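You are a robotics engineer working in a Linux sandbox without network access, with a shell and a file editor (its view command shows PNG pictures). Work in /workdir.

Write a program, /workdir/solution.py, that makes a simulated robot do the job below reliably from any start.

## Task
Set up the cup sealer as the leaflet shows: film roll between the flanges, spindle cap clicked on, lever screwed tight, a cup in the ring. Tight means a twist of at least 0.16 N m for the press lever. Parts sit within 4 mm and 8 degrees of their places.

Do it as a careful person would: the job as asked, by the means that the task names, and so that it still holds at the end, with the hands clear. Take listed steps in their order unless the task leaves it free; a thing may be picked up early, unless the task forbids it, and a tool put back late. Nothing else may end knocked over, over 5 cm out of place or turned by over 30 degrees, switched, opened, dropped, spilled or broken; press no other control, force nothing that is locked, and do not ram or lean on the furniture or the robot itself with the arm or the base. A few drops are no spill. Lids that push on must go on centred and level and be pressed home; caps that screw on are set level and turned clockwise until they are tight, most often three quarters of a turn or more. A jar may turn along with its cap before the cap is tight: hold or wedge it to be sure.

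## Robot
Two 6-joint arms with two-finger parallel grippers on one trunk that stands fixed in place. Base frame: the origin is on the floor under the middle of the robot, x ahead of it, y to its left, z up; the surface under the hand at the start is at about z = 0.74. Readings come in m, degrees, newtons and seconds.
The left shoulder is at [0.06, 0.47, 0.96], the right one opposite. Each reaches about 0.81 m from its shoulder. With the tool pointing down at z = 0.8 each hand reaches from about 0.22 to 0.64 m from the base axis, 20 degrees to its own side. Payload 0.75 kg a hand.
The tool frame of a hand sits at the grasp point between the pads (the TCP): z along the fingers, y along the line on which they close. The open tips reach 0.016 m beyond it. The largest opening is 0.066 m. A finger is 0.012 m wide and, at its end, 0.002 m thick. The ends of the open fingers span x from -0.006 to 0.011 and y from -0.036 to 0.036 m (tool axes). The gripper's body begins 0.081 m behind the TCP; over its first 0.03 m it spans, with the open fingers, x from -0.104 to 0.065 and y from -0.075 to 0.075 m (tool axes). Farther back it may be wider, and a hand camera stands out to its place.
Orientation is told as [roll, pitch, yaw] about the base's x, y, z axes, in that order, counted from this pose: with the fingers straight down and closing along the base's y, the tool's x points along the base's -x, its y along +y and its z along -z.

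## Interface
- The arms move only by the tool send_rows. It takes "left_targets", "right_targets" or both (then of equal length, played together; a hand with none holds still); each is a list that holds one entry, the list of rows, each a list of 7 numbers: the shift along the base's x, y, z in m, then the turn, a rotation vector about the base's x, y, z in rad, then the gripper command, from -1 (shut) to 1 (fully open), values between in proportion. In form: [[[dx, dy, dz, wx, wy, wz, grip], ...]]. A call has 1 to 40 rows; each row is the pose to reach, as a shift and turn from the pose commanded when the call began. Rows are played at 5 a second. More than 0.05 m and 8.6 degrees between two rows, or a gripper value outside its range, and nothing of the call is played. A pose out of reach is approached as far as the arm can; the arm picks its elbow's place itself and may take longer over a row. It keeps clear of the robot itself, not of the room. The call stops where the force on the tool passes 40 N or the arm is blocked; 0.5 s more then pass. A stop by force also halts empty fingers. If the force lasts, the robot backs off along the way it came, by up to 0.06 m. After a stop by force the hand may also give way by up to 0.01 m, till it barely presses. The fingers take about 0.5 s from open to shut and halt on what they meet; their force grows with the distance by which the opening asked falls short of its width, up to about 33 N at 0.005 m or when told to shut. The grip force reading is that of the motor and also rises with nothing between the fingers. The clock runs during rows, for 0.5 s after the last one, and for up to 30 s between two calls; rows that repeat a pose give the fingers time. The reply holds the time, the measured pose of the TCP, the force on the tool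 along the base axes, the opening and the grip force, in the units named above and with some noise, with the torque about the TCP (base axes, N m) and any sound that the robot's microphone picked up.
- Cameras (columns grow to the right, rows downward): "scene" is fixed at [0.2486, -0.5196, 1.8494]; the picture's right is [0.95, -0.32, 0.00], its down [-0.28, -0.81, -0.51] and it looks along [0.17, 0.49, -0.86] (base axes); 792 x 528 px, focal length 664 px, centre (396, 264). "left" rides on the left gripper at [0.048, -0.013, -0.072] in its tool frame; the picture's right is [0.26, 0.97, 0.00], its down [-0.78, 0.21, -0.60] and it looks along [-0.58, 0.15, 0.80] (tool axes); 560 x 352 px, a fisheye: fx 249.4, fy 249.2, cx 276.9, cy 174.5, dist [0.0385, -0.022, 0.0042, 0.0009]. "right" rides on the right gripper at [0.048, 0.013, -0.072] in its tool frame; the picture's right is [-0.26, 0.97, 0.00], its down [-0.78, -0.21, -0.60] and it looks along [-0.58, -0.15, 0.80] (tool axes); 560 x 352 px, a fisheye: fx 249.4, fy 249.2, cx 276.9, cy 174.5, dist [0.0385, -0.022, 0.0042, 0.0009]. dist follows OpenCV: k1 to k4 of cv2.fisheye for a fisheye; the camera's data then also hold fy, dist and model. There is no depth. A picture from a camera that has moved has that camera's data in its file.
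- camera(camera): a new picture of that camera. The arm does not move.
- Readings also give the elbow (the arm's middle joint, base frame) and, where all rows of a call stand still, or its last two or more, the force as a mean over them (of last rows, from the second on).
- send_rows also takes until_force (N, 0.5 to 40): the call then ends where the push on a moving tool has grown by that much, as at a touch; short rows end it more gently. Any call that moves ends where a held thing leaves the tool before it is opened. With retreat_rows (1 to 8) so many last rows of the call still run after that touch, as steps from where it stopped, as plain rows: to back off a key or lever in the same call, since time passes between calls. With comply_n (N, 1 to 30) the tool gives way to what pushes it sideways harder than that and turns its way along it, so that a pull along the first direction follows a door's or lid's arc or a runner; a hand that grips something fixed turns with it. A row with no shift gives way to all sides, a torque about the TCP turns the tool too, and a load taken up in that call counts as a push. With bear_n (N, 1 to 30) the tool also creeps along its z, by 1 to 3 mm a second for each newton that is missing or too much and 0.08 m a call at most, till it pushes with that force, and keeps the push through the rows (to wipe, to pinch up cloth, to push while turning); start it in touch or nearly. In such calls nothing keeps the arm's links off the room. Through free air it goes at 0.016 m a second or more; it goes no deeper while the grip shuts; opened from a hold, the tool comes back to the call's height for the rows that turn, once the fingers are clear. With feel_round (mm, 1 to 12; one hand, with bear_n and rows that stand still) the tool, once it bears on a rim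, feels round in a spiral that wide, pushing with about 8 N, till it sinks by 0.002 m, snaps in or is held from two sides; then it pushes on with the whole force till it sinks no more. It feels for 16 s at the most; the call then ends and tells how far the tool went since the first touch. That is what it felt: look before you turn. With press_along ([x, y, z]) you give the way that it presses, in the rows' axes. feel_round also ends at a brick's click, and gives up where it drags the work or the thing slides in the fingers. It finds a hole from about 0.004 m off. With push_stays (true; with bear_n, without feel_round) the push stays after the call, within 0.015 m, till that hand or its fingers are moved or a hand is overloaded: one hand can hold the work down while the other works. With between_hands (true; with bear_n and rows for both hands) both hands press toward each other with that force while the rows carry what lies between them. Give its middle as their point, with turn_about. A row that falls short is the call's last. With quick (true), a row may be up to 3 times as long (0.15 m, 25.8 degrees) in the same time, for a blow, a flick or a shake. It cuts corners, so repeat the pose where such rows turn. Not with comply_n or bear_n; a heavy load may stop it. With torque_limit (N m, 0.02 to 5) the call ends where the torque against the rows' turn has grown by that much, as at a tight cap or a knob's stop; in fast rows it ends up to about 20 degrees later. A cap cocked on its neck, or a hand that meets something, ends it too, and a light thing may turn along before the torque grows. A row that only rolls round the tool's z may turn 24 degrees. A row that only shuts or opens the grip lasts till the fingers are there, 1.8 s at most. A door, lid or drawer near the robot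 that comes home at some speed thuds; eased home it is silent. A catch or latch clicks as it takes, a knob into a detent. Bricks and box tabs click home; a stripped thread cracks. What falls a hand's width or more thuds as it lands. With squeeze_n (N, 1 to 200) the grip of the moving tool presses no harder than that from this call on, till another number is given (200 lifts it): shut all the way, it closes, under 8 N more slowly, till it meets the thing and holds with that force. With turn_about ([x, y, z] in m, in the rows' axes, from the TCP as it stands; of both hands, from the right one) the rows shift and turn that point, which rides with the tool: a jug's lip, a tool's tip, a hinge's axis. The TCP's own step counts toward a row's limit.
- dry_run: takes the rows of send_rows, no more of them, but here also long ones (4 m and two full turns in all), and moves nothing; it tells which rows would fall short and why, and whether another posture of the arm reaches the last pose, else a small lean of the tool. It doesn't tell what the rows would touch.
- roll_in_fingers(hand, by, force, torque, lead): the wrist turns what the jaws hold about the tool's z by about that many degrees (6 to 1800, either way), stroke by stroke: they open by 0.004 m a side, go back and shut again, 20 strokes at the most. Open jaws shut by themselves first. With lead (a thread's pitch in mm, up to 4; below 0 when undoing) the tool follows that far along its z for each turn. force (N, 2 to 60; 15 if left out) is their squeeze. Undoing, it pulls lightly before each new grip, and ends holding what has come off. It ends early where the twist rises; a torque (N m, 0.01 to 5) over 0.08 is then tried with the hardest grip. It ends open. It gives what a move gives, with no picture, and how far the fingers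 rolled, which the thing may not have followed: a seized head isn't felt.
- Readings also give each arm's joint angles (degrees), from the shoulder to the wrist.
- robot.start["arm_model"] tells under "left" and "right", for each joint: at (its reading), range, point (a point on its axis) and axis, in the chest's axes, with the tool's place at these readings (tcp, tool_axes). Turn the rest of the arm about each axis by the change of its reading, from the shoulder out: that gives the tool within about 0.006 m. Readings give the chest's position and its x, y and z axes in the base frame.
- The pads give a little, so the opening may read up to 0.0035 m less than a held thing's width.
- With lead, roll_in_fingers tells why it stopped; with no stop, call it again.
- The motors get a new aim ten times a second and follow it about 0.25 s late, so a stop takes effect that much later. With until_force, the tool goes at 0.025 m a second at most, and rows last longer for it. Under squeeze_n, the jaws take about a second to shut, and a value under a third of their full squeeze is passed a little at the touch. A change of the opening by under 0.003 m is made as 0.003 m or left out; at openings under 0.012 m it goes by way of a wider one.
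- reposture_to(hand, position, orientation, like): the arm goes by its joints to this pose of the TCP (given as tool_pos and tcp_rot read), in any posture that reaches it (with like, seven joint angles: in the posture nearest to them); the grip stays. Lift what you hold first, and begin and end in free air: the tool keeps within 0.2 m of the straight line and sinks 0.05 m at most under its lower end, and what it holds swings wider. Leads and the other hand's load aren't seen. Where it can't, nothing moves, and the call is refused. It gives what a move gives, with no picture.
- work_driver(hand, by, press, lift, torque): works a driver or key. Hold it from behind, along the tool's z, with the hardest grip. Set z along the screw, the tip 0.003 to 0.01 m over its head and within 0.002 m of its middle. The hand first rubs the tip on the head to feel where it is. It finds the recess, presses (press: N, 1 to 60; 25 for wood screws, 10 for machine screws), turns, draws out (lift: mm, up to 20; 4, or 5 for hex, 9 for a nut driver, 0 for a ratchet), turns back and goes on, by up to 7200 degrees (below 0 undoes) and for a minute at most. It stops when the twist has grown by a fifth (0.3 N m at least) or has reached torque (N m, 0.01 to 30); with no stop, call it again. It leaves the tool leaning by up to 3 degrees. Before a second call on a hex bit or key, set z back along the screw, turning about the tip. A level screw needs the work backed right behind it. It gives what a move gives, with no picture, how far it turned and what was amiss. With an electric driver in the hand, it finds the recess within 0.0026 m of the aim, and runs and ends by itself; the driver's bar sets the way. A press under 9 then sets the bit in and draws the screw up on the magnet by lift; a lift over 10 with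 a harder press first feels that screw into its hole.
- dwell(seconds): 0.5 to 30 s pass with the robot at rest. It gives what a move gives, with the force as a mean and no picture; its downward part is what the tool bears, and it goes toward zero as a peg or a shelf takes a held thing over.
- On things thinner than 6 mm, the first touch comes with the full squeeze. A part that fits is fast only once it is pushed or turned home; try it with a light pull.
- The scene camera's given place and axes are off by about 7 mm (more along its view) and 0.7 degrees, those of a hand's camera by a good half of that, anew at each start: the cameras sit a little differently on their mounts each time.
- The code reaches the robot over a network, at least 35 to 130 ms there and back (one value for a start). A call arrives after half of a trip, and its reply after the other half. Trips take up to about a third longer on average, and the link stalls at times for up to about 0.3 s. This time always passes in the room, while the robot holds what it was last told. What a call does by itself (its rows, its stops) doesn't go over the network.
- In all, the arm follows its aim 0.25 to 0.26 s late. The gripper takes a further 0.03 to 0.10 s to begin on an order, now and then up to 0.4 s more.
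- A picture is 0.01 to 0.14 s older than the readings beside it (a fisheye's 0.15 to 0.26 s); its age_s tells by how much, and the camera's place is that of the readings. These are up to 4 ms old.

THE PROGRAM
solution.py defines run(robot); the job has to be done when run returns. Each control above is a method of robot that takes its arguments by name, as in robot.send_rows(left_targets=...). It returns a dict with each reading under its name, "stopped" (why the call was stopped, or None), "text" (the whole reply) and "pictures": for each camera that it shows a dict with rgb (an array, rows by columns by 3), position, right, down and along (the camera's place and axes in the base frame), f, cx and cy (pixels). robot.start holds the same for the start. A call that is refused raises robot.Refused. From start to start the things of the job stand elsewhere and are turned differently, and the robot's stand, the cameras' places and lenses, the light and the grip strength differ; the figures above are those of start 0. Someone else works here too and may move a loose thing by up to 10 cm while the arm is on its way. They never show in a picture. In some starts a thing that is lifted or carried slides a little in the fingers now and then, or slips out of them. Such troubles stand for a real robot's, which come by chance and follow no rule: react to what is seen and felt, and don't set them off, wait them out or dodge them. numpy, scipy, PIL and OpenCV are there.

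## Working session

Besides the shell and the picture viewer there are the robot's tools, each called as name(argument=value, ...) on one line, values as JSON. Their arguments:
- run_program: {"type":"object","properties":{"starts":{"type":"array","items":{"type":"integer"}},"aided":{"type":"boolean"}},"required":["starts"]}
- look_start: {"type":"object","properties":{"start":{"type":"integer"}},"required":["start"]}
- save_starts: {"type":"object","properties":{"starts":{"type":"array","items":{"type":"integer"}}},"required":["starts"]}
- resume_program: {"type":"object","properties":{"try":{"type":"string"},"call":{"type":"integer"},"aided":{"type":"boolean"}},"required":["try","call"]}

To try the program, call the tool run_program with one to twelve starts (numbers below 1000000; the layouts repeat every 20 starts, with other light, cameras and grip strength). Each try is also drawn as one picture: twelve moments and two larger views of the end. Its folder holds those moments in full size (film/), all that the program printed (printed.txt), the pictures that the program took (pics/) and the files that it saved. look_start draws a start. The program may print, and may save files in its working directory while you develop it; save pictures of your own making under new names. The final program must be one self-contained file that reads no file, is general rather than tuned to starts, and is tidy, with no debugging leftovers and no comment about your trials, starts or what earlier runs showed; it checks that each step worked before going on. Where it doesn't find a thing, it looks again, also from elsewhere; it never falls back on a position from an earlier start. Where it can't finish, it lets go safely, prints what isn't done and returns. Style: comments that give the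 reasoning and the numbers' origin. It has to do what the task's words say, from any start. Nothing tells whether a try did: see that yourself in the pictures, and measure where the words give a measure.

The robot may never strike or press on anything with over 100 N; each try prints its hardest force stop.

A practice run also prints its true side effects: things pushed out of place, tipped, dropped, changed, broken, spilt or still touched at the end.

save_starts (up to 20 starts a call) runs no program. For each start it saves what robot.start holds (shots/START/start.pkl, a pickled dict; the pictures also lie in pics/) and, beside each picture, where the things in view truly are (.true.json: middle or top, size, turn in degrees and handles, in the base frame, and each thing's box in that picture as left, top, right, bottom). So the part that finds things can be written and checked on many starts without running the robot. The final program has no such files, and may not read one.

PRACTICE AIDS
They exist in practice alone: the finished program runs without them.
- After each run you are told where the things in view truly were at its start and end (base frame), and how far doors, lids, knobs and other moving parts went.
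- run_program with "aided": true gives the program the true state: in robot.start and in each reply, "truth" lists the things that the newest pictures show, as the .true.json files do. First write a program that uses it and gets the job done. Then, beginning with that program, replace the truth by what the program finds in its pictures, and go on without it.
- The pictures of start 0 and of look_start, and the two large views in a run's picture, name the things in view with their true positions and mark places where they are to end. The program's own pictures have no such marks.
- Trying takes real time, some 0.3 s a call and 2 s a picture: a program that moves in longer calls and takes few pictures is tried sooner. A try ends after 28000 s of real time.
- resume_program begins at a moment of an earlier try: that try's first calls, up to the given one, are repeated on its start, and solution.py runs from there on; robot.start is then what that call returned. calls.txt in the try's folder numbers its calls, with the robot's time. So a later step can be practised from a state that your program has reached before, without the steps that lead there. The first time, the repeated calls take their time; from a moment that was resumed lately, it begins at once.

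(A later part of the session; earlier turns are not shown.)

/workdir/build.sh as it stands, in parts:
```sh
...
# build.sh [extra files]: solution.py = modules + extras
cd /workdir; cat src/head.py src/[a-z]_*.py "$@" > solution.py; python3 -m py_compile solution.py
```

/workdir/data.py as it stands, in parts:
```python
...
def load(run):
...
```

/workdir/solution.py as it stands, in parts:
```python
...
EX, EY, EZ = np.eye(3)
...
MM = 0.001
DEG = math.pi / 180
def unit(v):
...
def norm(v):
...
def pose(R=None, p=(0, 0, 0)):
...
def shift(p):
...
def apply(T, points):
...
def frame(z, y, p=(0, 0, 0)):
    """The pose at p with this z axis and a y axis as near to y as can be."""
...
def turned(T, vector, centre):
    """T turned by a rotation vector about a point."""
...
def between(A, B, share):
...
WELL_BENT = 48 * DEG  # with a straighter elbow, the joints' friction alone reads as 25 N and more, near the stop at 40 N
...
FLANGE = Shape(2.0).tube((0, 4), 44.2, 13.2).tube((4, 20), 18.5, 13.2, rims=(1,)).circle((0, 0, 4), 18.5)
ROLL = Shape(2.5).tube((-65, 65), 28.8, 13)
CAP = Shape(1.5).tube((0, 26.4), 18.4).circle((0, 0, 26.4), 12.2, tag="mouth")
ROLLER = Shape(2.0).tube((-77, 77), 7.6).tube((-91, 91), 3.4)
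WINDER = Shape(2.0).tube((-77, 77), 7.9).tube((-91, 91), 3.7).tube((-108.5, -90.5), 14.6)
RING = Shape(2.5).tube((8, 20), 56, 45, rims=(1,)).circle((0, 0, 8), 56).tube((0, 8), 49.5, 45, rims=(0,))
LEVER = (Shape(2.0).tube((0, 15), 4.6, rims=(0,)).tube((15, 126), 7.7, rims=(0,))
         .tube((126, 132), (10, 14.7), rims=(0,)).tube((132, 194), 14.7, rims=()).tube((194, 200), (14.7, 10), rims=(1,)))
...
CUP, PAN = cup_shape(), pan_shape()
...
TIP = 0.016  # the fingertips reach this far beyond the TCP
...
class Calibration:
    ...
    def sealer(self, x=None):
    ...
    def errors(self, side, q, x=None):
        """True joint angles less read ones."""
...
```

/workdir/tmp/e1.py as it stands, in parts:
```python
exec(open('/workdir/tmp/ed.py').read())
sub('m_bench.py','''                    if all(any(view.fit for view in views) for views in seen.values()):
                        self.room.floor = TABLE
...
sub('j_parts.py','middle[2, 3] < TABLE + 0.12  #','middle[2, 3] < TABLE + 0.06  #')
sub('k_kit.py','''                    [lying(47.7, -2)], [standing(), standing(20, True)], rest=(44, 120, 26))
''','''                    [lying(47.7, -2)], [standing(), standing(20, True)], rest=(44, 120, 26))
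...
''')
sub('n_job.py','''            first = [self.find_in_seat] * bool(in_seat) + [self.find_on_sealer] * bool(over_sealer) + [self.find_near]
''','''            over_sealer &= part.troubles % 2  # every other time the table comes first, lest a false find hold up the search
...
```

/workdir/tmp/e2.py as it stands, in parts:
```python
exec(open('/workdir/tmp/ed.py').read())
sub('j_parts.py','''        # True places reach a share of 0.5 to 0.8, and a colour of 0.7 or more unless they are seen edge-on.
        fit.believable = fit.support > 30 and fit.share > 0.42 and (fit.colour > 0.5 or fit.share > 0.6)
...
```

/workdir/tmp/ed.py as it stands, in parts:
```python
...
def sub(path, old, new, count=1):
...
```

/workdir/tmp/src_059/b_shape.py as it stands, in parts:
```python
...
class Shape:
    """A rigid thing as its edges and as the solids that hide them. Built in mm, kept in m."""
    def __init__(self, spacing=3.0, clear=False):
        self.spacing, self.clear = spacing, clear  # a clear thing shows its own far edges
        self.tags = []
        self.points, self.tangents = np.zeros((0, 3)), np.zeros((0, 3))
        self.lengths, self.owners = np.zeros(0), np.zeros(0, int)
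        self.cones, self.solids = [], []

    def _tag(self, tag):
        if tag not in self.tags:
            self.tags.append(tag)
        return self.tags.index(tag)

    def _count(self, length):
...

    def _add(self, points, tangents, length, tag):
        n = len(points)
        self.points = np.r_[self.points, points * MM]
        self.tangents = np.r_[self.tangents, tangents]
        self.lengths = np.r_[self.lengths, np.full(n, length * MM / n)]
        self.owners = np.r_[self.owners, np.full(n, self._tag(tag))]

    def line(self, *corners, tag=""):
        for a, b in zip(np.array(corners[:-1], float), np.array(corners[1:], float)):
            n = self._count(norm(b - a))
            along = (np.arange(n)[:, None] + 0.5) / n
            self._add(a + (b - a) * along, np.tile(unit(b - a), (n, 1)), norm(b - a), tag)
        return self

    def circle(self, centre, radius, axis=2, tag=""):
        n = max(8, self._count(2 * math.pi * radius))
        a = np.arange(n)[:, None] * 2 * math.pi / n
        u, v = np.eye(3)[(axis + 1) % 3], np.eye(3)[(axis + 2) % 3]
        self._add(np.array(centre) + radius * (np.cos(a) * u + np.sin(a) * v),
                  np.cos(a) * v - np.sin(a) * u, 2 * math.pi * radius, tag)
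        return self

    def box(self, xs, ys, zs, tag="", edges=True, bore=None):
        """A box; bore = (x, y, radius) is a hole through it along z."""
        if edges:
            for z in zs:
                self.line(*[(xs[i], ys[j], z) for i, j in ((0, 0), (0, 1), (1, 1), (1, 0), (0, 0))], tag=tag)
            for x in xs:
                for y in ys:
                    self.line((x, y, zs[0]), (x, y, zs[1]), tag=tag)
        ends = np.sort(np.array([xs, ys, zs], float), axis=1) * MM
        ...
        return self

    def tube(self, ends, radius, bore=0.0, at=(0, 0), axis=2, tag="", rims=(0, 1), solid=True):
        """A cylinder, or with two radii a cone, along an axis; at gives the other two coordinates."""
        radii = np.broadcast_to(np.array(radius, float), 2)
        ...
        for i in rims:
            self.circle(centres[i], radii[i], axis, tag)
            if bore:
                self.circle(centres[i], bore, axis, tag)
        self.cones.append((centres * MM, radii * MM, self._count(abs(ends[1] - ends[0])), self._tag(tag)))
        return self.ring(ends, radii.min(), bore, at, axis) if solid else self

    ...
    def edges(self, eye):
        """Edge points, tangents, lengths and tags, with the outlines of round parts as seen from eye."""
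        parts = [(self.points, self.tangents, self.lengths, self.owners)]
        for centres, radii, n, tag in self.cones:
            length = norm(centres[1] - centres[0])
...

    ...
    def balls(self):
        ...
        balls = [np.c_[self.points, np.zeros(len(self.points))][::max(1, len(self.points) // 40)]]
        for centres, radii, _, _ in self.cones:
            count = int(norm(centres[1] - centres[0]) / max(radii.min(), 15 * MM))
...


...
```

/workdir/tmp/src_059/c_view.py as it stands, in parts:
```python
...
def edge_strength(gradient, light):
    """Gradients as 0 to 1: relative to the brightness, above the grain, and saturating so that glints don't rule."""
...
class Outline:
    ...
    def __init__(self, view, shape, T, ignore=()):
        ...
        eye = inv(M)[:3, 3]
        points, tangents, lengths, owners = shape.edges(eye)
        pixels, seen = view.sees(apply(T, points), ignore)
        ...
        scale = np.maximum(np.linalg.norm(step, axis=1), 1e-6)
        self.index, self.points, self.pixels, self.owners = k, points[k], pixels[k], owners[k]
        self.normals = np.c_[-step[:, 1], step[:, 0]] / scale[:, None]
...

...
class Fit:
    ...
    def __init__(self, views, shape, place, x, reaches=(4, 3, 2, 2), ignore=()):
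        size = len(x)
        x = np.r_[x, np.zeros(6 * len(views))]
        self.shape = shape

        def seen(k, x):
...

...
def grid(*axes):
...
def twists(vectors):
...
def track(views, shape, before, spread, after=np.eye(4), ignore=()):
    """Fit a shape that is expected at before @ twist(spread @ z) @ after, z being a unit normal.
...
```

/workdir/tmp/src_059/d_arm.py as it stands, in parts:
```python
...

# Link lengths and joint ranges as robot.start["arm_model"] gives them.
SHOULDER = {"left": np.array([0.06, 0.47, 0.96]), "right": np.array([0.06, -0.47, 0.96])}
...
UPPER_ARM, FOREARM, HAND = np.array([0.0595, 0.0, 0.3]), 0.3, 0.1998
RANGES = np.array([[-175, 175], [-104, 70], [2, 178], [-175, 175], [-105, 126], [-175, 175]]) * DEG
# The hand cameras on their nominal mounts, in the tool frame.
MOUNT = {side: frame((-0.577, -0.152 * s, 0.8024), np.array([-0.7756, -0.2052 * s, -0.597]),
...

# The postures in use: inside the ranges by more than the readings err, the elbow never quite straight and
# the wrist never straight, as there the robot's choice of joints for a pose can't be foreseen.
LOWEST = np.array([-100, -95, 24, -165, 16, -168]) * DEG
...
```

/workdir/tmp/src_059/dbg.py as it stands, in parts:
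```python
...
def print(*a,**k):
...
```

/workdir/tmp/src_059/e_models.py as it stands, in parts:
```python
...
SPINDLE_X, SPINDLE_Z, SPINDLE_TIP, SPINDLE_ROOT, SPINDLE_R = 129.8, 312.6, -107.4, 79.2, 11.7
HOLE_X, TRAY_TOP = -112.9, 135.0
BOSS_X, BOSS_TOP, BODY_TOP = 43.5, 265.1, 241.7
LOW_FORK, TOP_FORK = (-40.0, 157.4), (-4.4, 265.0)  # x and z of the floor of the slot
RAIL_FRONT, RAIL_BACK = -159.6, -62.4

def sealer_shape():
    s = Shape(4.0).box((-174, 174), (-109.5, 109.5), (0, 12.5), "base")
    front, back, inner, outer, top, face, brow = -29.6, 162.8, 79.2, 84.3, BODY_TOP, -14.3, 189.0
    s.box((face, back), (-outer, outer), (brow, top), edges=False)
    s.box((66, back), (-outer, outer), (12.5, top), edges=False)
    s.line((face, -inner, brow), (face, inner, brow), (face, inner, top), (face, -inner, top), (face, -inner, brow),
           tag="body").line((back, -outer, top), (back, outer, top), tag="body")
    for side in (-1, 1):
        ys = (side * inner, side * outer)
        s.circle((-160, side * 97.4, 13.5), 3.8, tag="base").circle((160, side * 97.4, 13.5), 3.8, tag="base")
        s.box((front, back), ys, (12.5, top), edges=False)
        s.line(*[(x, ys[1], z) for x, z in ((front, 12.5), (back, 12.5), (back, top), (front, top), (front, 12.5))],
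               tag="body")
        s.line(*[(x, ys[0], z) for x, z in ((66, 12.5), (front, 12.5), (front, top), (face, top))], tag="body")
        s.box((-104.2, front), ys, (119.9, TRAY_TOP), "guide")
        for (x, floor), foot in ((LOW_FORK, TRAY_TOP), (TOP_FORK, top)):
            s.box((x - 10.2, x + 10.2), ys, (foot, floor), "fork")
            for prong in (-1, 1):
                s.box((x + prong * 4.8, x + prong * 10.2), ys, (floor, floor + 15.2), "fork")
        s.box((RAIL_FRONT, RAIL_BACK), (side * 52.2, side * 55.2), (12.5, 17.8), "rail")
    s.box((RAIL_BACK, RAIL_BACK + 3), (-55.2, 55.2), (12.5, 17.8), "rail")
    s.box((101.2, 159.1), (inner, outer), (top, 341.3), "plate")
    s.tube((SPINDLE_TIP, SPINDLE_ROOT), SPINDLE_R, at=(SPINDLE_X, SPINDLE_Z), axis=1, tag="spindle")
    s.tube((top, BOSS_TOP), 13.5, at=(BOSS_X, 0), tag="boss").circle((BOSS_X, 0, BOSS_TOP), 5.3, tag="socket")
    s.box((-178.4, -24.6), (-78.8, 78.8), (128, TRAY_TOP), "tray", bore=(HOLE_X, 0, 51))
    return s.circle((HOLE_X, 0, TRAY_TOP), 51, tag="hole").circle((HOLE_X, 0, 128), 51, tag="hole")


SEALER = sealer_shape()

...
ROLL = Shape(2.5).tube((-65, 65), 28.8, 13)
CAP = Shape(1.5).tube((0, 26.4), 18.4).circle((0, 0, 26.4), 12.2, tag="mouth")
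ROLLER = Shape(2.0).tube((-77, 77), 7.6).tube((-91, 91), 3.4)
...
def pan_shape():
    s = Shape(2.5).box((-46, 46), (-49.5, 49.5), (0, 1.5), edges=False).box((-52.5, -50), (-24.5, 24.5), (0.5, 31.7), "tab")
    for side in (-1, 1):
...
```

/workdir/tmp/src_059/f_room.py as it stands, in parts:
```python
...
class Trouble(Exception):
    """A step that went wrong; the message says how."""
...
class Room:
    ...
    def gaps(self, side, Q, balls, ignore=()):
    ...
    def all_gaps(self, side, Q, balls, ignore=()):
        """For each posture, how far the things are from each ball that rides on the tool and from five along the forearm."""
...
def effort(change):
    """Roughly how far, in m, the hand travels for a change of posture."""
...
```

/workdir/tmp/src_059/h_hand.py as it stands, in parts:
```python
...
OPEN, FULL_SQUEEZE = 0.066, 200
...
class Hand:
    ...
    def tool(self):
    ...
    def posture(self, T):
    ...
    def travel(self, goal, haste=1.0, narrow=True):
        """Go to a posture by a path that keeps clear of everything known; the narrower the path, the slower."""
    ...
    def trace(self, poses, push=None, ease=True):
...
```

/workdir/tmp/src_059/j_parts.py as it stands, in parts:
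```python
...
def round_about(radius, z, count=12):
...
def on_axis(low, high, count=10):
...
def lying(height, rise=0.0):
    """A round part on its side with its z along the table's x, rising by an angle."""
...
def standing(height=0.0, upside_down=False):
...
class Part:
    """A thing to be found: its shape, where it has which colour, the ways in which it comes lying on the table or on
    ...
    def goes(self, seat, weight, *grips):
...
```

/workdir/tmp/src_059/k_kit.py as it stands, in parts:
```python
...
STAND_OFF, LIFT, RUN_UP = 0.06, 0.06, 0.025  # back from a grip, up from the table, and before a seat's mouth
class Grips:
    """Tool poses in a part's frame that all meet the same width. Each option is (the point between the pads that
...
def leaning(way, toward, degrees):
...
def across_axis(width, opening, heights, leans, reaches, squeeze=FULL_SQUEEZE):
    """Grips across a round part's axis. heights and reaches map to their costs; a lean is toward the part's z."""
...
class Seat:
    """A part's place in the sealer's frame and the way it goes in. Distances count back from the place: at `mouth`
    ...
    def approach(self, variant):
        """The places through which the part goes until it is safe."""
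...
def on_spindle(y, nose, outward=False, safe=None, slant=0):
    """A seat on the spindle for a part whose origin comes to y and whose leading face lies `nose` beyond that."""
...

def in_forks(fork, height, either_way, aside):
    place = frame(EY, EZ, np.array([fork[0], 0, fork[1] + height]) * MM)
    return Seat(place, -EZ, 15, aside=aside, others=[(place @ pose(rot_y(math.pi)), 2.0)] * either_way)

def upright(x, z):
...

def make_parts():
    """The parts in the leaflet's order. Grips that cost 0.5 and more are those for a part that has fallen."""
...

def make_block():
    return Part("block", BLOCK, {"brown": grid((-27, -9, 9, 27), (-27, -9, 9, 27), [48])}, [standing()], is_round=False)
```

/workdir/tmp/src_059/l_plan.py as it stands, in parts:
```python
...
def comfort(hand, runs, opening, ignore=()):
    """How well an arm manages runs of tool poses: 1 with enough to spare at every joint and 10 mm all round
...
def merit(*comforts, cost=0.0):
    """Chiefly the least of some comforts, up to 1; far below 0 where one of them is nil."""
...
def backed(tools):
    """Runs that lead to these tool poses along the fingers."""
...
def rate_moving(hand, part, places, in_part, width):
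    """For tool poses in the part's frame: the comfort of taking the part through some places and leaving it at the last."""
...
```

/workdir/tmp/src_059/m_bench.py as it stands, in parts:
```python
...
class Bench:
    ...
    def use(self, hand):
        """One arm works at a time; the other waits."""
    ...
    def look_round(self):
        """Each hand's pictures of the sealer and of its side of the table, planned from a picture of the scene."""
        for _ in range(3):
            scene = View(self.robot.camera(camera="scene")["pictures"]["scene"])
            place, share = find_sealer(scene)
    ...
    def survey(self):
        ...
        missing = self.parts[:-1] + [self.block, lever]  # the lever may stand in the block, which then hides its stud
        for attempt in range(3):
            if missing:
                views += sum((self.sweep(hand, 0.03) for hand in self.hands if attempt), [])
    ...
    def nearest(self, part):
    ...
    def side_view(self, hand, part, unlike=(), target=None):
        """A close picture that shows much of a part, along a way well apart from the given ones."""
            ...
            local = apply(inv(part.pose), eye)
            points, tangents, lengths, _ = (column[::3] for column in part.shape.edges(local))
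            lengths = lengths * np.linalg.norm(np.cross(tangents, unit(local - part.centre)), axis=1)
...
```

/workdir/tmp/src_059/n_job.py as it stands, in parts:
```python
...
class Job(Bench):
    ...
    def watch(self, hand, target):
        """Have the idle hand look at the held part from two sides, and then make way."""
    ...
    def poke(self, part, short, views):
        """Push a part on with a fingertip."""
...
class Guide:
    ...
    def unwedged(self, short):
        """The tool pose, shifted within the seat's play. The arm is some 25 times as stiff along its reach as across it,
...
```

```bash
cd /workdir && python3 - <<'E'
exec(open('/workdir/tmp/ed.py').read())
import re
# --- the edge tags served no purpose in the program
B='b_shape.py'
sub(B,'''        self.tags = []
        self.points, self.tangents = np.zeros((0, 3)), np.zeros((0, 3))
        self.lengths, self.owners = np.zeros(0), np.zeros(0, int)
        self.cones, self.solids = [], []

    def _tag(self, tag):
        if tag not in self.tags:
            self.tags.append(tag)
        return self.tags.index(tag)
''','''        self.points, self.tangents, self.lengths = np.zeros((0, 3)), np.zeros((0, 3)), np.zeros(0)
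        self.cones = []  # (the two centres, the two radii, the count of points on each outline)
        self.solids = []  # (low corner, high corner, axis, outer circle or None, bore or None)
''')
sub(B,'''    def _add(self, points, tangents, length, tag):
        n = len(points)
        self.points = np.r_[self.points, points * MM]
        self.tangents = np.r_[self.tangents, tangents]
        self.lengths = np.r_[self.lengths, np.full(n, length * MM / n)]
        self.owners = np.r_[self.owners, np.full(n, self._tag(tag))]
''','''    def _add(self, points, tangents, length):
        self.points = np.r_[self.points, points * MM]
        self.tangents = np.r_[self.tangents, tangents]
        self.lengths = np.r_[self.lengths, np.full(len(points), length * MM / len(points))]
''')
sub(B,'def line(self, *corners, tag=""):','def line(self, *corners):')
sub(B,'norm(b - a), tag)','norm(b - a))')
sub(B,'def circle(self, centre, radius, axis=2, tag=""):','def circle(self, centre, radius, axis=2):')
sub(B,'2 * math.pi * radius, tag)','2 * math.pi * radius)')
sub(B,'def box(self, xs, ys, zs, tag="", edges=True, bore=None):','def box(self, xs, ys, zs, edges=True, bore=None):')
sub(B,'(1, 0), (0, 0))], tag=tag)','(1, 0), (0, 0))])')
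sub(B,'(x, y, zs[1]), tag=tag)','(x, y, zs[1]))')
sub(B,'axis=2, tag="", rims=(0, 1), solid=True):','axis=2, rims=(0, 1), solid=True):')
sub(B,'self.circle(centres[i], radii[i], axis, tag)','self.circle(centres[i], radii[i], axis)')
sub(B,'self.circle(centres[i], bore, axis, tag)','self.circle(centres[i], bore, axis)')
sub(B,'self._count(abs(ends[1] - ends[0])), self._tag(tag)))','self._count(abs(ends[1] - ends[0]))))')
sub(B,'Edge points, tangents, lengths and tags, with','Edge points, tangents and lengths, with')
sub(B,'parts = [(self.points, self.tangents, self.lengths, self.owners)]','parts = [(self.points, self.tangents, self.lengths)]')
sub(B,'for centres, radii, n, tag in self.cones:','for centres, radii, n in self.cones:')
sub(B,'''np.tile(unit(b - a), (n, 1)),
                                  np.full(n, length / n), np.full(n, tag)))''','np.tile(unit(b - a), (n, 1)), np.full(n, length / n)))')
sub(B,'for centres, radii, _, _ in self.cones:','for centres, radii, _ in self.cones:')
sub('c_view.py','points, tangents, lengths, owners = shape.edges(eye)','points, tangents, lengths = shape.edges(eye)')
sub('c_view.py','self.index, self.points, self.pixels, self.owners = k, points[k], pixels[k], owners[k]','self.points, self.pixels = points[k], pixels[k]')
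sub('m_bench.py','points, tangents, lengths, _ = (column','points, tangents, lengths = (column')
s=open('src/e_models.py').read()
a=s.index('def sealer_shape():'); b=s.index('SEALER = sealer_shape()')
s=s[:a]+'''def sealer_shape():
    s = Shape(4.0).box((-174, 174), (-109.5, 109.5), (0, 12.5))  # the base
    # The body is open at the front, under a brow between two side walls.
    front, back, inner, outer, top, face, brow = -29.6, 162.8, 79.2, 84.3, BODY_TOP, -14.3, 189.0
    s.box((face, back), (-outer, outer), (brow, top), edges=False)
    s.box((66, back), (-outer, outer), (12.5, top), edges=False)
    s.line((face, -inner, brow), (face, inner, brow), (face, inner, top), (face, -inner, top), (face, -inner, brow))
    s.line((back, -outer, top), (back, outer, top))
    for side in (-1, 1):
        ys = (side * inner, side * outer)
        s.circle((-160, side * 97.4, 13.5), 3.8).circle((160, side * 97.4, 13.5), 3.8)  # screw heads
        s.box((front, back), ys, (12.5, top), edges=False)  # a side wall
        s.line(*[(x, ys[1], z) for x, z in ((front, 12.5), (back, 12.5), (back, top), (front, top), (front, 12.5))])
        s.line(*[(x, ys[0], z) for x, z in ((66, 12.5), (front, 12.5), (front, top), (face, top))])
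        s.box((-104.2, front), ys, (119.9, TRAY_TOP))  # the tray's guide
        for (x, floor), foot in ((LOW_FORK, TRAY_TOP), (TOP_FORK, top)):
            s.box((x - 10.2, x + 10.2), ys, (foot, floor))
            for prong in (-1, 1):
                s.box((x + prong * 4.8, x + prong * 10.2), ys, (floor, floor + 15.2))
        s.box((RAIL_FRONT, RAIL_BACK), (side * 52.2, side * 55.2), (12.5, 17.8))  # a rail for the pan
    s.box((RAIL_BACK, RAIL_BACK + 3), (-55.2, 55.2), (12.5, 17.8))  # the pan's stop
    s.box((101.2, 159.1), (inner, outer), (top, 341.3))  # the plate that bears the spindle
    s.tube((SPINDLE_TIP, SPINDLE_ROOT), SPINDLE_R, at=(SPINDLE_X, SPINDLE_Z), axis=1)
    s.tube((top, BOSS_TOP), 13.5, at=(BOSS_X, 0)).circle((BOSS_X, 0, BOSS_TOP), 5.3)  # the boss for the lever
    s.box((-178.4, -24.6), (-78.8, 78.8), (128, TRAY_TOP), bore=(HOLE_X, 0, 51))  # the tray
    return s.circle((HOLE_X, 0, TRAY_TOP), 51).circle((HOLE_X, 0, 128), 51)


'''+s[b:]
s=s.replace(', 12.2, tag="mouth")',', 12.2)')
s=s.replace('''edges=False).box((-52.5, -50), (-24.5, 24.5), (0.5, 31.7), "tab")''','''edges=False)
    s.box((-52.5, -50), (-24.5, 24.5), (0.5, 31.7))  # the tab''')
open('src/e_models.py','w').write(s)
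sub('d_arm.py','''RANGES = np.array([[-175, 175], [-104, 70], [2, 178], [-175, 175], [-105, 126], [-175, 175]]) * DEG
''','')
sub('d_arm.py','# Link lengths and joint ranges as robot.start["arm_model"] gives them.','# Link lengths as robot.start["arm_model"] gives them. Its third joint never moves, so a posture is the other six angles.')
sub('d_arm.py','''# The postures in use: inside the ranges by more than the readings err, the elbow never quite straight and
# the wrist never straight, as there the robot's choice of joints for a pose can't be foreseen.''','''# The postures in use: inside the arm model's ranges by more than the readings err, the elbow never quite straight
# and the wrist never straight, as there the robot's choice of joints for a pose can't be foreseen.''')
sub('n_job.py','''        for attempt in range(3):
            self.watch(''','''        for _ in range(3):
            self.watch(''')
E
grep -n "tag" src/[a-n]_*.py; grep -n "fit\.shape\|self\.shape = shape" src/[a-n]_*.py; python3 -c "
import pickle; st=pickle.load(open('/workdir/shots/0/start.pkl','rb')); print(st['arm_model']['left'])"; ./build.sh; awk '{ if (length($0)>128) print FNR": "length($0)": "$0 }' solution.py
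```

```text
src/c_view.py:188:        self.shape = shape
{'at': [59.49, 13.0, 0.0, 51.28, 0.05, 116.31, 59.34], 'range': [[-175.0, 175.0], [-104.0, 70.0], [0.0, 0.0], [2.0, 178.0], [-175.0, 175.0], [-105.0, 126.0], [-175.0, 175.0]], 'point': [[0.06, 0.47, -0.0481], [0.06, 0.47, 0.0], [0.06, 0.47, 0.0], [0.1237, 0.3619, 0.2789], [0.2152, 0.2066, 0.3657], [0.2609, 0.129, 0.4091], [0.2603, 0.1299, 0.3044]], 'axis': [[0.0, 0.0, -1.0], [0.8616, 0.5077, 0.0], [0.0, 0.0, 0.0], [0.8616, 0.5077, 0.0], [-0.4574, 0.7762, -0.434], [0.8617, 0.5073, -0.0008], [0.0058, -0.0084, 0.9999]], 'slides': [False, False, False, False, False, False, False], 'tcp': [0.2598, 0.1307, 0.2094], 'tool_axes': [[-1.0, 0.0022, 0.0051], [0.0023, 1.0, 0.0084], [-0.0051, 0.0084, -1.0]]}
335: 132:                 strength = cv2.GaussianBlur(edge_strength(np.sqrt(across) - 1.5 * np.sqrt(along), light) * self.usable, (0, 0), 0.8)
424: 129:         """How well the picture's edges bear out the shape after each of the moves, which must leave its aspect much the same."""
833: 135:                 free = (self.all_gaps(side, part, balls) > np.minimum(margin, (end_gaps + 4 * margin * away[..., None]).min(1))).all(1)
868: 132:                     corners.append(next(j for j in range(len(path) - 1, i, -1) if j == i + 1 or reach(path[i], path[j]) is path[j]))
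1203: 136:         self.trace([shift(size * side @ (math.cos(a), math.sin(a), 0)) @ turned(T, way * 4 * size * math.sin(0.62 * a), apply(T, point))
1278: 130:     costs = (np.reshape(costs, (-1, 1, 1)) + 2 * np.array(distances)[:, None] + 0.5 * effort(Q - hand.q) + 0.1 * np.abs(Q[..., 3])
1389: 131:         self.name, self.shape, self.lies, self.falls, self.is_round, self.glints = name, shape, lies, list(falls), is_round, glints
1557: 137:         self.poses = np.array([frame(along, side * np.array(across, float), np.array(point) * MM) @ shift((-middle, 0, reach * MM - TIP))
1568: 129:     return Grips(width, opening, [((0, 0, z), leaning(-EX, EZ, lean), EY, reach, heights[z] + reaches[reach] + 0.001 * abs(lean))
1624: 146:         through_bore = Grips(33, 44, [((27.7, 0, 2), leaning(EZ, EY, lean), EX, 6, 0.5 + 0.006 * abs(lean)) for lean in range(-45, 46, 15)], True)
1633: 131:     cap = Part("cap", CAP, {"black": np.r_[round_about(10, 6, 6), round_about(10, 20, 6)]}, [lying(28)], [lying(18.5), standing()],
1636: 131:     winder = Part("winder", WINDER, {"blue": np.r_[on_axis(-72, 72, 12), round_about(8, -100, 6)]}, [lying(26)], [lying(11, -2.3)],
1643: 133:     lever = Part("lever", LEVER, {"red": on_axis(135, 192, 6), "grey": on_axis(52, 120, 6)}, [lying(7, 3), standing(4)], glints=True)
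1665: 130:                  Grips(2.6, 22, [(point, leaning(-EZ, np.cross(EZ, across), lean), across, 6, 0.25) for lean in range(-45, 46, 15)
1666: 136:                                  for point, across in (((-51, 0, 26), EX), ((45, 0, 12), EX), ((0, -48, 12), EY), ((0, 48, 12), EY))])),
1668: 132:                   Grips(11, 30, [((50.5, 0, 17), leaning(-EZ, EY, lean), EX, 5, 0.003 * abs(lean)) for lean in range(-45, 46, 15)]),
1671: 129:                  Grips(4, 24, [((46, 0, 102), leaning(-EZ, EY, lean), EX, 7, 0.003 * abs(lean)) for lean in range(-45, 46, 15)]),
1749: 136:     return np.minimum(comfort(hand, runs, width, (part.name,)), comfort(hand, backed(runs[..., -1, :, :]), width + 0.008, (part.name,)))
1755: 137:     return np.array([np.minimum(rate_moving(hand, part, hand.calibration.sealer() @ seat.approach(variant), in_part, grips.width), worth)
1781: 143:     tools = twists(np.c_[Rotation.random(5000, random_state=3).as_rotvec(), room.lots.uniform((0.25, -0.2, 0.9), (0.5, 0.25, 1.2), (5000, 3))])
1797: 143:         worth = merit(np.minimum(apart_by / 0.02, 2), np.minimum(1 + gaps(part.shape, in_part[0]) / 0.004, 1), cost=grips.costs - 1.5 * serves)
1842: 134:             ratings = merit(least, cost=0.2 * grips.costs - 0.35 * math.log(count) + 2 * np.maximum(WELL_BENT + 12 * DEG - elbows, 0))
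1861: 137:         sideways = [frame(leaning(-EZ, np.cross(EZ, self.way), lean), side * self.way) for lean in range(-72, 73, 4) for side in (-1, 1)]
2048: 132:             views += self.side_view(self.use(self.nearest(trial)), trial, [unit(trial.middle - view.pose[:3, 3]) for view in views])
2193: 141:         fits = [track(carried, part.shape, tool, np.diag([1.5 * DEG, 3 * DEG * slip, 1.5 * DEG, 2.5 * MM * slip, 1.2 * MM, 2.5 * MM * slip]),
2253: 132:         self.use(hand).travel(hand.posture(shift(self.calibration.sealer()[:3, :3] @ seat.aside) @ guide.tool(seat.mouth + RUN_UP)))
2358: 144:         hand.trace([before @ path[0]] + [between(a, b, share) for a, b in zip([before @ path[0]] + path, path) for share in (0.5, 1)], poke.way)
2434: 130:             step = self.screw if part.fastening == "thread" else self.poke if len(part.buttons) and not crooked else self.slide_on
2622: 135:                 hand.line(self.unwedged(end), 0.03 / (1 + attempt), self.unwedged(self.short), self.way * (force if end == 0 else 0.5))
```

```bash
cd /workdir && python3 - <<'E'
exec(open('/workdir/tmp/ed.py').read())
s=open('src/k_kit.py').read()
a=s.index('def make_parts():'); b=s.index('def make_block():')
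s=s[:a]+'''# Below, lengths are in mm and follow from the shapes; heights on the table and on the rests are measured in pictures.
# Weights are in N, from size and material. Grips that cost 0.5 and more are those for a part that has fallen.

def make_flange(name, seat):
    part = Part(name, FLANGE, {"orange": np.r_[round_about(34, 2, 16), round_about(15, 13, 6)]},
                [lying(47.7, -2)], [standing(), standing(20, True)], rest=(44, 120, 26))
    part.flat = 2 * MM
    by_rim = Grips(4, 26, [((r, 0, 2), leaning(-EX, EY, lean), EZ, 10, 0.015 * (r - 31))
                           for r in (31, 34, 37, 40) for lean in range(-75, 76, 15)])
    by_hub = across_axis(37, 54, {14: 0}, range(-70, -19, 10), {5: 0.1, 8: 0})
    through_bore = Grips(33, 44, [((27.7, 0, 2), leaning(EZ, EY, lean), EX, 6, 0.5 + 0.006 * abs(lean))
                                  for lean in range(-45, 46, 15)], in_bore=True)
    return part.goes(seat, 0.4, by_rim, by_hub, through_bore)


def make_roll():
    paint = {"film": np.r_[on_axis(-58, 58) + (0, 16, 0), on_axis(-58, 58) - (0, 16, 0)], "teal": on_axis(-15, 25, 4)}
    part = Part("film roll", ROLL, paint, [lying(36)], [lying(28.5), standing(65)], rest=(100, 56, 12))
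    part.ends_alike = True
    grips = across_axis(57.5, 66, {0: 0, -15: 0.1, 15: 0.1, -30: 0.25, 30: 0.25}, range(-50, 51, 10), {14: 0})
    return part.goes(on_spindle(SPINDLE_ROOT - 85, 65, safe=90), 1.5, grips)


def make_cap():
    part = Part("cap", CAP, {"black": np.r_[round_about(10, 6, 6), round_about(10, 20, 6)]},
                [lying(28)], [lying(18.5), standing()], rest=(40, 44, 12))
    part.ends_alike, part.hollow, part.fastening = True, True, "click"
    part.buttons, part.spread = np.zeros((1, 3)), 0.0
    from_behind = across_axis(37, 56, {12: 0}, range(10, 71, 10), {7: 0.1, 11: 0})
    from_mouth = across_axis(37, 56, {15: 0.5}, range(-75, 1, 15), {7: 0.1, 11: 0})
    return part.goes(on_spindle(SPINDLE_ROOT - 196.4, 26.4), 0.2, from_behind, from_mouth)


def rod_grips(width):
    heights = {0: 0, -25: 0.1, 25: 0.1, -58: 0.35, 58: 0.35}  # off its middle, a rod's weight turns it in the pads
    return across_axis(width, width + 14, heights, range(-45, 46, 15), {3: 0.4, 5: 0.2, 9: 0})


def make_roller():
    part = Part("roller", ROLLER, {"grey": on_axis(-85, 85, 16)}, [lying(26)], [lying(8)], rest=(90, 34, 20), glints=True)
    return part.goes(in_forks(LOW_FORK, 5.7, True, (-30, 0, 10)), 1.0, rod_grips(15))


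def make_winder():
    part = Part("winder", WINDER, {"blue": np.r_[on_axis(-72, 72, 12), round_about(8, -100, 6)]},
                [lying(26)], [lying(11, -2.3)], rest=(90, 34, 20))
    return part.goes(in_forks(TOP_FORK, 4.6, False, (0, 0, 0)), 0.5, rod_grips(16))


def make_pan():
    paint = {"grey": np.r_[grid((-38, -13, 13, 38), (-42, -14, 14, 42), [5]), grid([-51], (-16, 0, 16), [31])]}
    part = Part("pan", PAN, paint, [standing()], is_round=False)
    part.buttons, part.spread = np.array([(-52.5, -19, 26), (-52.5, 0, 23.5), (-52.5, 19, 26)]) * MM, OPEN
    # The pan is set down between the rails as far in as the tray lets the hand go; at 160 mm it barely stands on the base.
    # It is kept just above the base, as it would tip over the base's edge if its tab were pressed down.
    part.entry = Seat(upright(-130, 14), -EZ, 8, aside=(-20, 0, 12), railed=True,
                      others=[(upright(-140, 14), 1.5), (upright(-150, 14), 0.9), (upright(-159, 14), 0.5)])
    across_tab = Grips(49, 66, [((-51, 0, 26), leaning(-EZ, EX, lean), EY, 6, 0) for lean in range(-40, 61, 5)])
    walls = (((-51, 0, 26), EX), ((45, 0, 12), EX), ((0, -48, 12), EY), ((0, 48, 12), EY))
    by_wall = Grips(2.6, 22, [(point, leaning(-EZ, np.cross(EZ, across), lean), across, 6, 0.25)
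                              for lean in range(-45, 46, 15) for point, across in walls])
    return part.goes(Seat(upright(RAIL_BACK - 48.5, 13.3), EX, 95, 55), 0.7, across_tab, by_wall)


def make_ring():
    part = Part("ring", RING, {"grey": round_about(50.5, 20, 24)}, [standing()], [standing(20, True)])
    part.flat = 10 * MM
    by_lip = Grips(11, 30, [((50.5, 0, 17), leaning(-EZ, EY, lean), EX, 5, 0.003 * abs(lean))
                            for lean in range(-45, 46, 15)])
    by_skirt = Grips(4.5, 24, [((47.3, 0, 2), leaning(EZ, EY, lean), EX, 4, 0.5) for lean in range(-30, 31, 15)])
    return part.goes(Seat(upright(HOLE_X, TRAY_TOP - 6.3), -EZ, 8), 0.6, by_lip, by_skirt)


def make_cup():
    part = Part("cup", CUP, {"grey": np.r_[round_about(46, 104, 16), on_axis(5, 95, 5), round_about(25, 50, 8)]},
                [standing()], [lying(27.8, 10.9), standing(104.5, True)])
    by_rim = Grips(4, 24, [((46, 0, 102), leaning(-EZ, EY, lean), EX, 7, 0.003 * abs(lean))
                           for lean in range(-45, 46, 15)])
    by_foot = across_axis(58, 66, {5: 0.5}, range(30, 91, 15), {5: 0}, squeeze=2)  # squeezed across, its thin wall cracks
    return part.goes(Seat(upright(HOLE_X, TRAY_TOP + 14.2 - 102), -EZ, 102, 12), 0.1, by_rim, by_foot)


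def make_lever():
    part = Part("lever", LEVER, {"red": on_axis(135, 192, 6), "grey": on_axis(52, 120, 6)},
                [lying(7, 3), standing(4)], glints=True)
    part.fastening = "thread"
    # The lever's stud of 15 mm drops 6 mm into the boss before its thread begins.
    part.entry = Seat(upright(BOSS_X, BOSS_TOP - 7.5), -EZ, 6, turn=40)
    by_handle = across_axis(29.4, 50, {142: 0, 158: 0.1, 174: 0.2}, range(-60, 1, 10), {7: 0.15, 11: 0})
    by_shank = across_axis(15.5, 31, {85: 0, 108: 0}, range(-60, 1, 10), {5: 0.2, 8: 0.05})
    return part.goes(Seat(upright(BOSS_X, BOSS_TOP - 16.5), -EZ, 15, 9), 1.2, by_handle, by_shank)


def make_parts():
    """The parts in the leaflet's order. From its root, the spindle takes a flange of 20 mm, the roll of 130 mm,
    the other flange and the cap."""
    return [make_flange("inner flange", on_spindle(SPINDLE_ROOT - 20, 20, safe=23, slant=6)), make_roll(),
            make_flange("outer flange", on_spindle(SPINDLE_ROOT - 150, 0, True, safe=24)), make_cap(),
            make_roller(), make_winder(), make_pan(), make_ring(), make_cup(), make_lever()]


'''+s[b:]
s=s.replace('''def make_block():
''','''def make_block():
    """The wooden block in or beside which the lever comes; it only has to be kept clear of."""
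''')
open('src/k_kit.py','w').write(s)
sub('k_kit.py','''        self.poses = np.array([frame(along, side * np.array(across, float), np.array(point) * MM) @ shift((-middle, 0, reach * MM - TIP))
''','''        self.poses = np.array([frame(along, side * np.array(across, float), np.array(point) * MM)
                               @ shift((-middle, 0, reach * MM - TIP))
''')
sub('k_kit.py','''    return Grips(width, opening, [((0, 0, z), leaning(-EX, EZ, lean), EY, reach, heights[z] + reaches[reach] + 0.001 * abs(lean))
                                  for z in heights for lean in leans for reach in reaches], squeeze=squeeze)''',
'''    options = [((0, 0, z), leaning(-EX, EZ, lean), EY, reach, heights[z] + reaches[reach] + 0.001 * abs(lean))
               for z in heights for lean in leans for reach in reaches]
    return Grips(width, opening, options, squeeze=squeeze)''')
sub('k_kit.py','''def in_forks(fork, height, either_way, aside):
''','''def in_forks(fork, height, either_way, aside):
    """A seat for a rod whose axis comes to lie so high over the floor of two forks' slots."""
''')
sub('c_view.py','''        x = np.r_[x, np.zeros(6 * len(views))]
        self.shape = shape
''','''        x = np.r_[x, np.zeros(6 * len(views))]
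''')
sub('c_view.py','''                strength = cv2.GaussianBlur(edge_strength(np.sqrt(across) - 1.5 * np.sqrt(along), light) * self.usable, (0, 0), 0.8)
''','''                strength = edge_strength(np.sqrt(across) - 1.5 * np.sqrt(along), light)
                strength = cv2.GaussianBlur(strength * self.usable, (0, 0), 0.8)
''')
sub('c_view.py','''How well the picture's edges bear out the shape after each of the moves, which must leave its aspect much the same.''','''How well the picture's edges bear out the shape after each of these moves, which hardly change its aspect.''')
sub('f_room.py','''                free = (self.all_gaps(side, part, balls) > np.minimum(margin, (end_gaps + 4 * margin * away[..., None]).min(1))).all(1)
''','''                needed = np.minimum(margin, (end_gaps + 4 * margin * away[..., None]).min(1))
                free = (self.all_gaps(side, part, balls) > needed).all(1)
''')
sub('f_room.py','''                    corners.append(next(j for j in range(len(path) - 1, i, -1) if j == i + 1 or reach(path[i], path[j]) is path[j]))
''','''                    corners.append(next(j for j in range(len(path) - 1, i, -1)
                                        if j == i + 1 or reach(path[i], path[j]) is path[j]))
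''')
sub('h_hand.py','''        self.trace([shift(size * side @ (math.cos(a), math.sin(a), 0)) @ turned(T, way * 4 * size * math.sin(0.62 * a), apply(T, point))
''','''        self.trace([shift(size * side @ (math.cos(a), math.sin(a), 0))
                    @ turned(T, way * 4 * size * math.sin(0.62 * a), apply(T, point))
''')
sub('h_hand.py','''    costs = (np.reshape(costs, (-1, 1, 1)) + 2 * np.array(distances)[:, None] + 0.5 * effort(Q - hand.q) + 0.1 * np.abs(Q[..., 3])
             + 3 * np.maximum(WELL_BENT - Q[..., 2], 0))''','''    costs = (np.reshape(costs, (-1, 1, 1)) + 2 * np.array(distances)[:, None] + 0.5 * effort(Q - hand.q)
             + 0.1 * np.abs(Q[..., 3]) + 3 * np.maximum(WELL_BENT - Q[..., 2], 0))''')
sub('j_parts.py','''        self.name, self.shape, self.lies, self.falls, self.is_round, self.glints = name, shape, lies, list(falls), is_round, glints
''','''        self.name, self.shape, self.lies, self.falls = name, shape, lies, list(falls)
        self.is_round, self.glints = is_round, glints
''')
P='l_plan.py'
sub(P,'''    return np.minimum(comfort(hand, runs, width, (part.name,)), comfort(hand, backed(runs[..., -1, :, :]), width + 0.008, (part.name,)))
''','''    leaving = comfort(hand, backed(runs[..., -1, :, :]), width + 0.008, (part.name,))
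    return np.minimum(comfort(hand, runs, width, (part.name,)), leaving)
''')
sub(P,'''    return np.array([np.minimum(rate_moving(hand, part, hand.calibration.sealer() @ seat.approach(variant), in_part, grips.width), worth)
''','''    sealer = hand.calibration.sealer()
    return np.array([np.minimum(rate_moving(hand, part, sealer @ seat.approach(variant), in_part, grips.width), worth)
''')
sub(P,'''    tools = twists(np.c_[Rotation.random(5000, random_state=3).as_rotvec(), room.lots.uniform((0.25, -0.2, 0.9), (0.5, 0.25, 1.2), (5000, 3))])
''','''    places = room.lots.uniform((0.25, -0.2, 0.9), (0.5, 0.25, 1.2), (5000, 3))
    tools = twists(np.c_[Rotation.random(5000, random_state=3).as_rotvec(), places])
''')
sub(P,'''        worth = merit(np.minimum(apart_by / 0.02, 2), np.minimum(1 + gaps(part.shape, in_part[0]) / 0.004, 1), cost=grips.costs - 1.5 * serves)
''','''        worth = merit(np.minimum(apart_by / 0.02, 2), np.minimum(1 + gaps(part.shape, in_part[0]) / 0.004, 1),
                      cost=grips.costs - 1.5 * serves)
''')
sub(P,'''            ratings = merit(least, cost=0.2 * grips.costs - 0.35 * math.log(count) + 2 * np.maximum(WELL_BENT + 12 * DEG - elbows, 0))
''','''            too_straight = np.maximum(WELL_BENT + 12 * DEG - elbows, 0)
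            ratings = merit(least, cost=0.2 * grips.costs - 0.35 * math.log(count) + 2 * too_straight)
''')
sub(P,'''        sideways = [frame(leaning(-EZ, np.cross(EZ, self.way), lean), side * self.way) for lean in range(-72, 73, 4) for side in (-1, 1)]
''','''        sideways = [frame(leaning(-EZ, np.cross(EZ, self.way), lean), side * self.way)
                    for lean in range(-72, 73, 4) for side in (-1, 1)]
''')
sub('m_bench.py','''            views += self.side_view(self.use(self.nearest(trial)), trial, [unit(trial.middle - view.pose[:3, 3]) for view in views])
''','''            ways = [unit(trial.middle - view.pose[:3, 3]) for view in views]
            views += self.side_view(self.use(self.nearest(trial)), trial, ways)
''')
N='n_job.py'
sub(N,'''        fits = [track(carried, part.shape, tool, np.diag([1.5 * DEG, 3 * DEG * slip, 1.5 * DEG, 2.5 * MM * slip, 1.2 * MM, 2.5 * MM * slip]),
                      part.in_hand, (part.name,)) for slip in (1, 2, 4)]
''','''        spreads = [np.diag([1.5 * DEG, 3 * DEG * slip, 1.5 * DEG, 2.5 * MM * slip, 1.2 * MM, 2.5 * MM * slip])
                   for slip in (1, 2, 4)]
        fits = [track(carried, part.shape, tool, spread, part.in_hand, (part.name,)) for spread in spreads]
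''')
sub(N,'''        self.use(hand).travel(hand.posture(shift(self.calibration.sealer()[:3, :3] @ seat.aside) @ guide.tool(seat.mouth + RUN_UP)))
''','''        aside = shift(self.calibration.sealer()[:3, :3] @ seat.aside)
        self.use(hand).travel(hand.posture(aside @ guide.tool(seat.mouth + RUN_UP)))
''')
sub(N,'''        hand.trace([before @ path[0]] + [between(a, b, share) for a, b in zip([before @ path[0]] + path, path) for share in (0.5, 1)], poke.way)
''','''        corners = [before @ path[0]] + path
        hand.trace(corners[:1] + [between(a, b, share) for a, b in zip(corners, path) for share in (0.5, 1)], poke.way)
''')
sub(N,'''            step = self.screw if part.fastening == "thread" else self.poke if len(part.buttons) and not crooked else self.slide_on
            part.fastened &= part.fastening != "thread"
            hand = step(part, max(short, MM), views)
''','''            if part.fastening == "thread":
                step, part.fastened = self.screw, False
            else:
                step = self.poke if len(part.buttons) and not crooked else self.slide_on
            hand = step(part, max(short, MM), views)
''')
sub(N,'''                hand.line(self.unwedged(end), 0.03 / (1 + attempt), self.unwedged(self.short), self.way * (force if end == 0 else 0.5))
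''','''                push = self.way * (force if end == 0 else 0.5)
                hand.line(self.unwedged(end), 0.03 / (1 + attempt), self.unwedged(self.short), push)
''')
open('src/head.py','w').write('''"""Sets up the cup sealer in the leaflet's order: flange, film roll, flange, cap, roller, winder, pan, ring, cup, lever.

The arms are soft and their readings err by centimetres at the fingertips, while the fits leave a millimetre or two.
So all is measured against the sealer itself. Edge models of the sealer and of the parts are fitted in the hands'
pictures, and every picture of the sealer improves a model of each arm's errors. Each part is then

  1. fitted from close by, gripped so that the same grip also serves for its seat, and lifted,
  2. measured in the fingers by the other hand's camera, just before its seat,
  3. put in, and slid, pushed or screwed home,
  4. measured again; the cap also has to be heard to click, and the lever has to be felt to be tight.

A step that fails raises Trouble. The hands are then freed, and the part is looked for and taken anew."""

import copy
import functools
import math

import cv2
import numpy as np
from scipy.spatial import cKDTree
from scipy.spatial.transform import Rotation

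cv2.setNumThreads(1)  # the pictures are small
''')
import glob
for f in ['src/head.py']+sorted(glob.glob('src/[a-z]_*.py')):
    t=open(f).read().strip('\n')+'\n'
    open(f,'w').write(t+('' if f.endswith('n_job.py') else '\n\n'))
E
./build.sh; awk '{ if (length($0)>125) print FNR": "length($0) }' solution.py | tr '\n' ' '; sed -n 205,228p src/n_job.py
```

```text
339: 126 411: 126 536: 126 860: 127 1402: 126 1458: 126 1509: 126 1590: 126 1779: 128 1796: 136 1802: 137 1828: 143 1830: 128 1844: 143 1889: 134 1908: 137 1993: 127 2060: 127 2082: 127 2095: 132 2176: 127 2240: 141 2300: 132 2326: 127 2405: 144 2481: 130 2669: 135 
    def poke(self, part, short, views):
        """Push a part on with a fingertip."""
        poke = max((Poke(hand, part, short) for hand in self.hands), key=lambda poke: poke.merit)
        if poke.merit < -1:
            raise Trouble("neither hand can push the %s further" % part.name)
        hand, planned = self.use(poke.hand), part.pose
        hand.set_grip(part.spread)
        before, back = shift(-Poke.GAP * poke.way), shift((0, 0, -STAND_OFF))
        hand.travel(hand.posture(before @ poke.path[0] @ back))
        change = shift(apply(self.close_fit(hand, part, views + [hand.look()]), part.centre) - apply(planned, part.centre))
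        path = [change @ T for T in poke.path]
        for tool in (between(before @ path[0], before @ path[0] @ back, 0.5), before @ path[0]):
            hand.line(tool, 0.03)
            hand.settle(tool, tolerance=1.5 * MM, tries=2)
        hand.trace([before @ path[0]] + [between(a, b, share) for a, b in zip([before @ path[0]] + path, path) for share in (0.5, 1)], poke.way)
        if poke.end == 0:
            press_home(hand, part, path[-1], poke.way, (14, 18, 22, 26, 30))  # for more the waist motor is too weak
        self.record(part, shift((short - poke.end) * poke.way) @ part.pose)
        hand.set_grip(part.spread)
        beyond, aside = overshoot(hand, path[-1], poke.way)
        if beyond > 0.005 and norm(aside) > 0.012:  # the fingertip has slipped past the part, and would drag it back
            hand.line(shift(0.008 * unit(aside)) @ hand.tool, 0.02)
            hand.line(before @ shift(-beyond * poke.way) @ hand.tool, 0.02)Traceback (most recent call last):
  File "<stdin>", line 153, in <module>
  File "<string>", line 3, in sub
FileNotFoundError: [Errno 2] No such file or directory: 'l_plan.pyl_plan.py'
```

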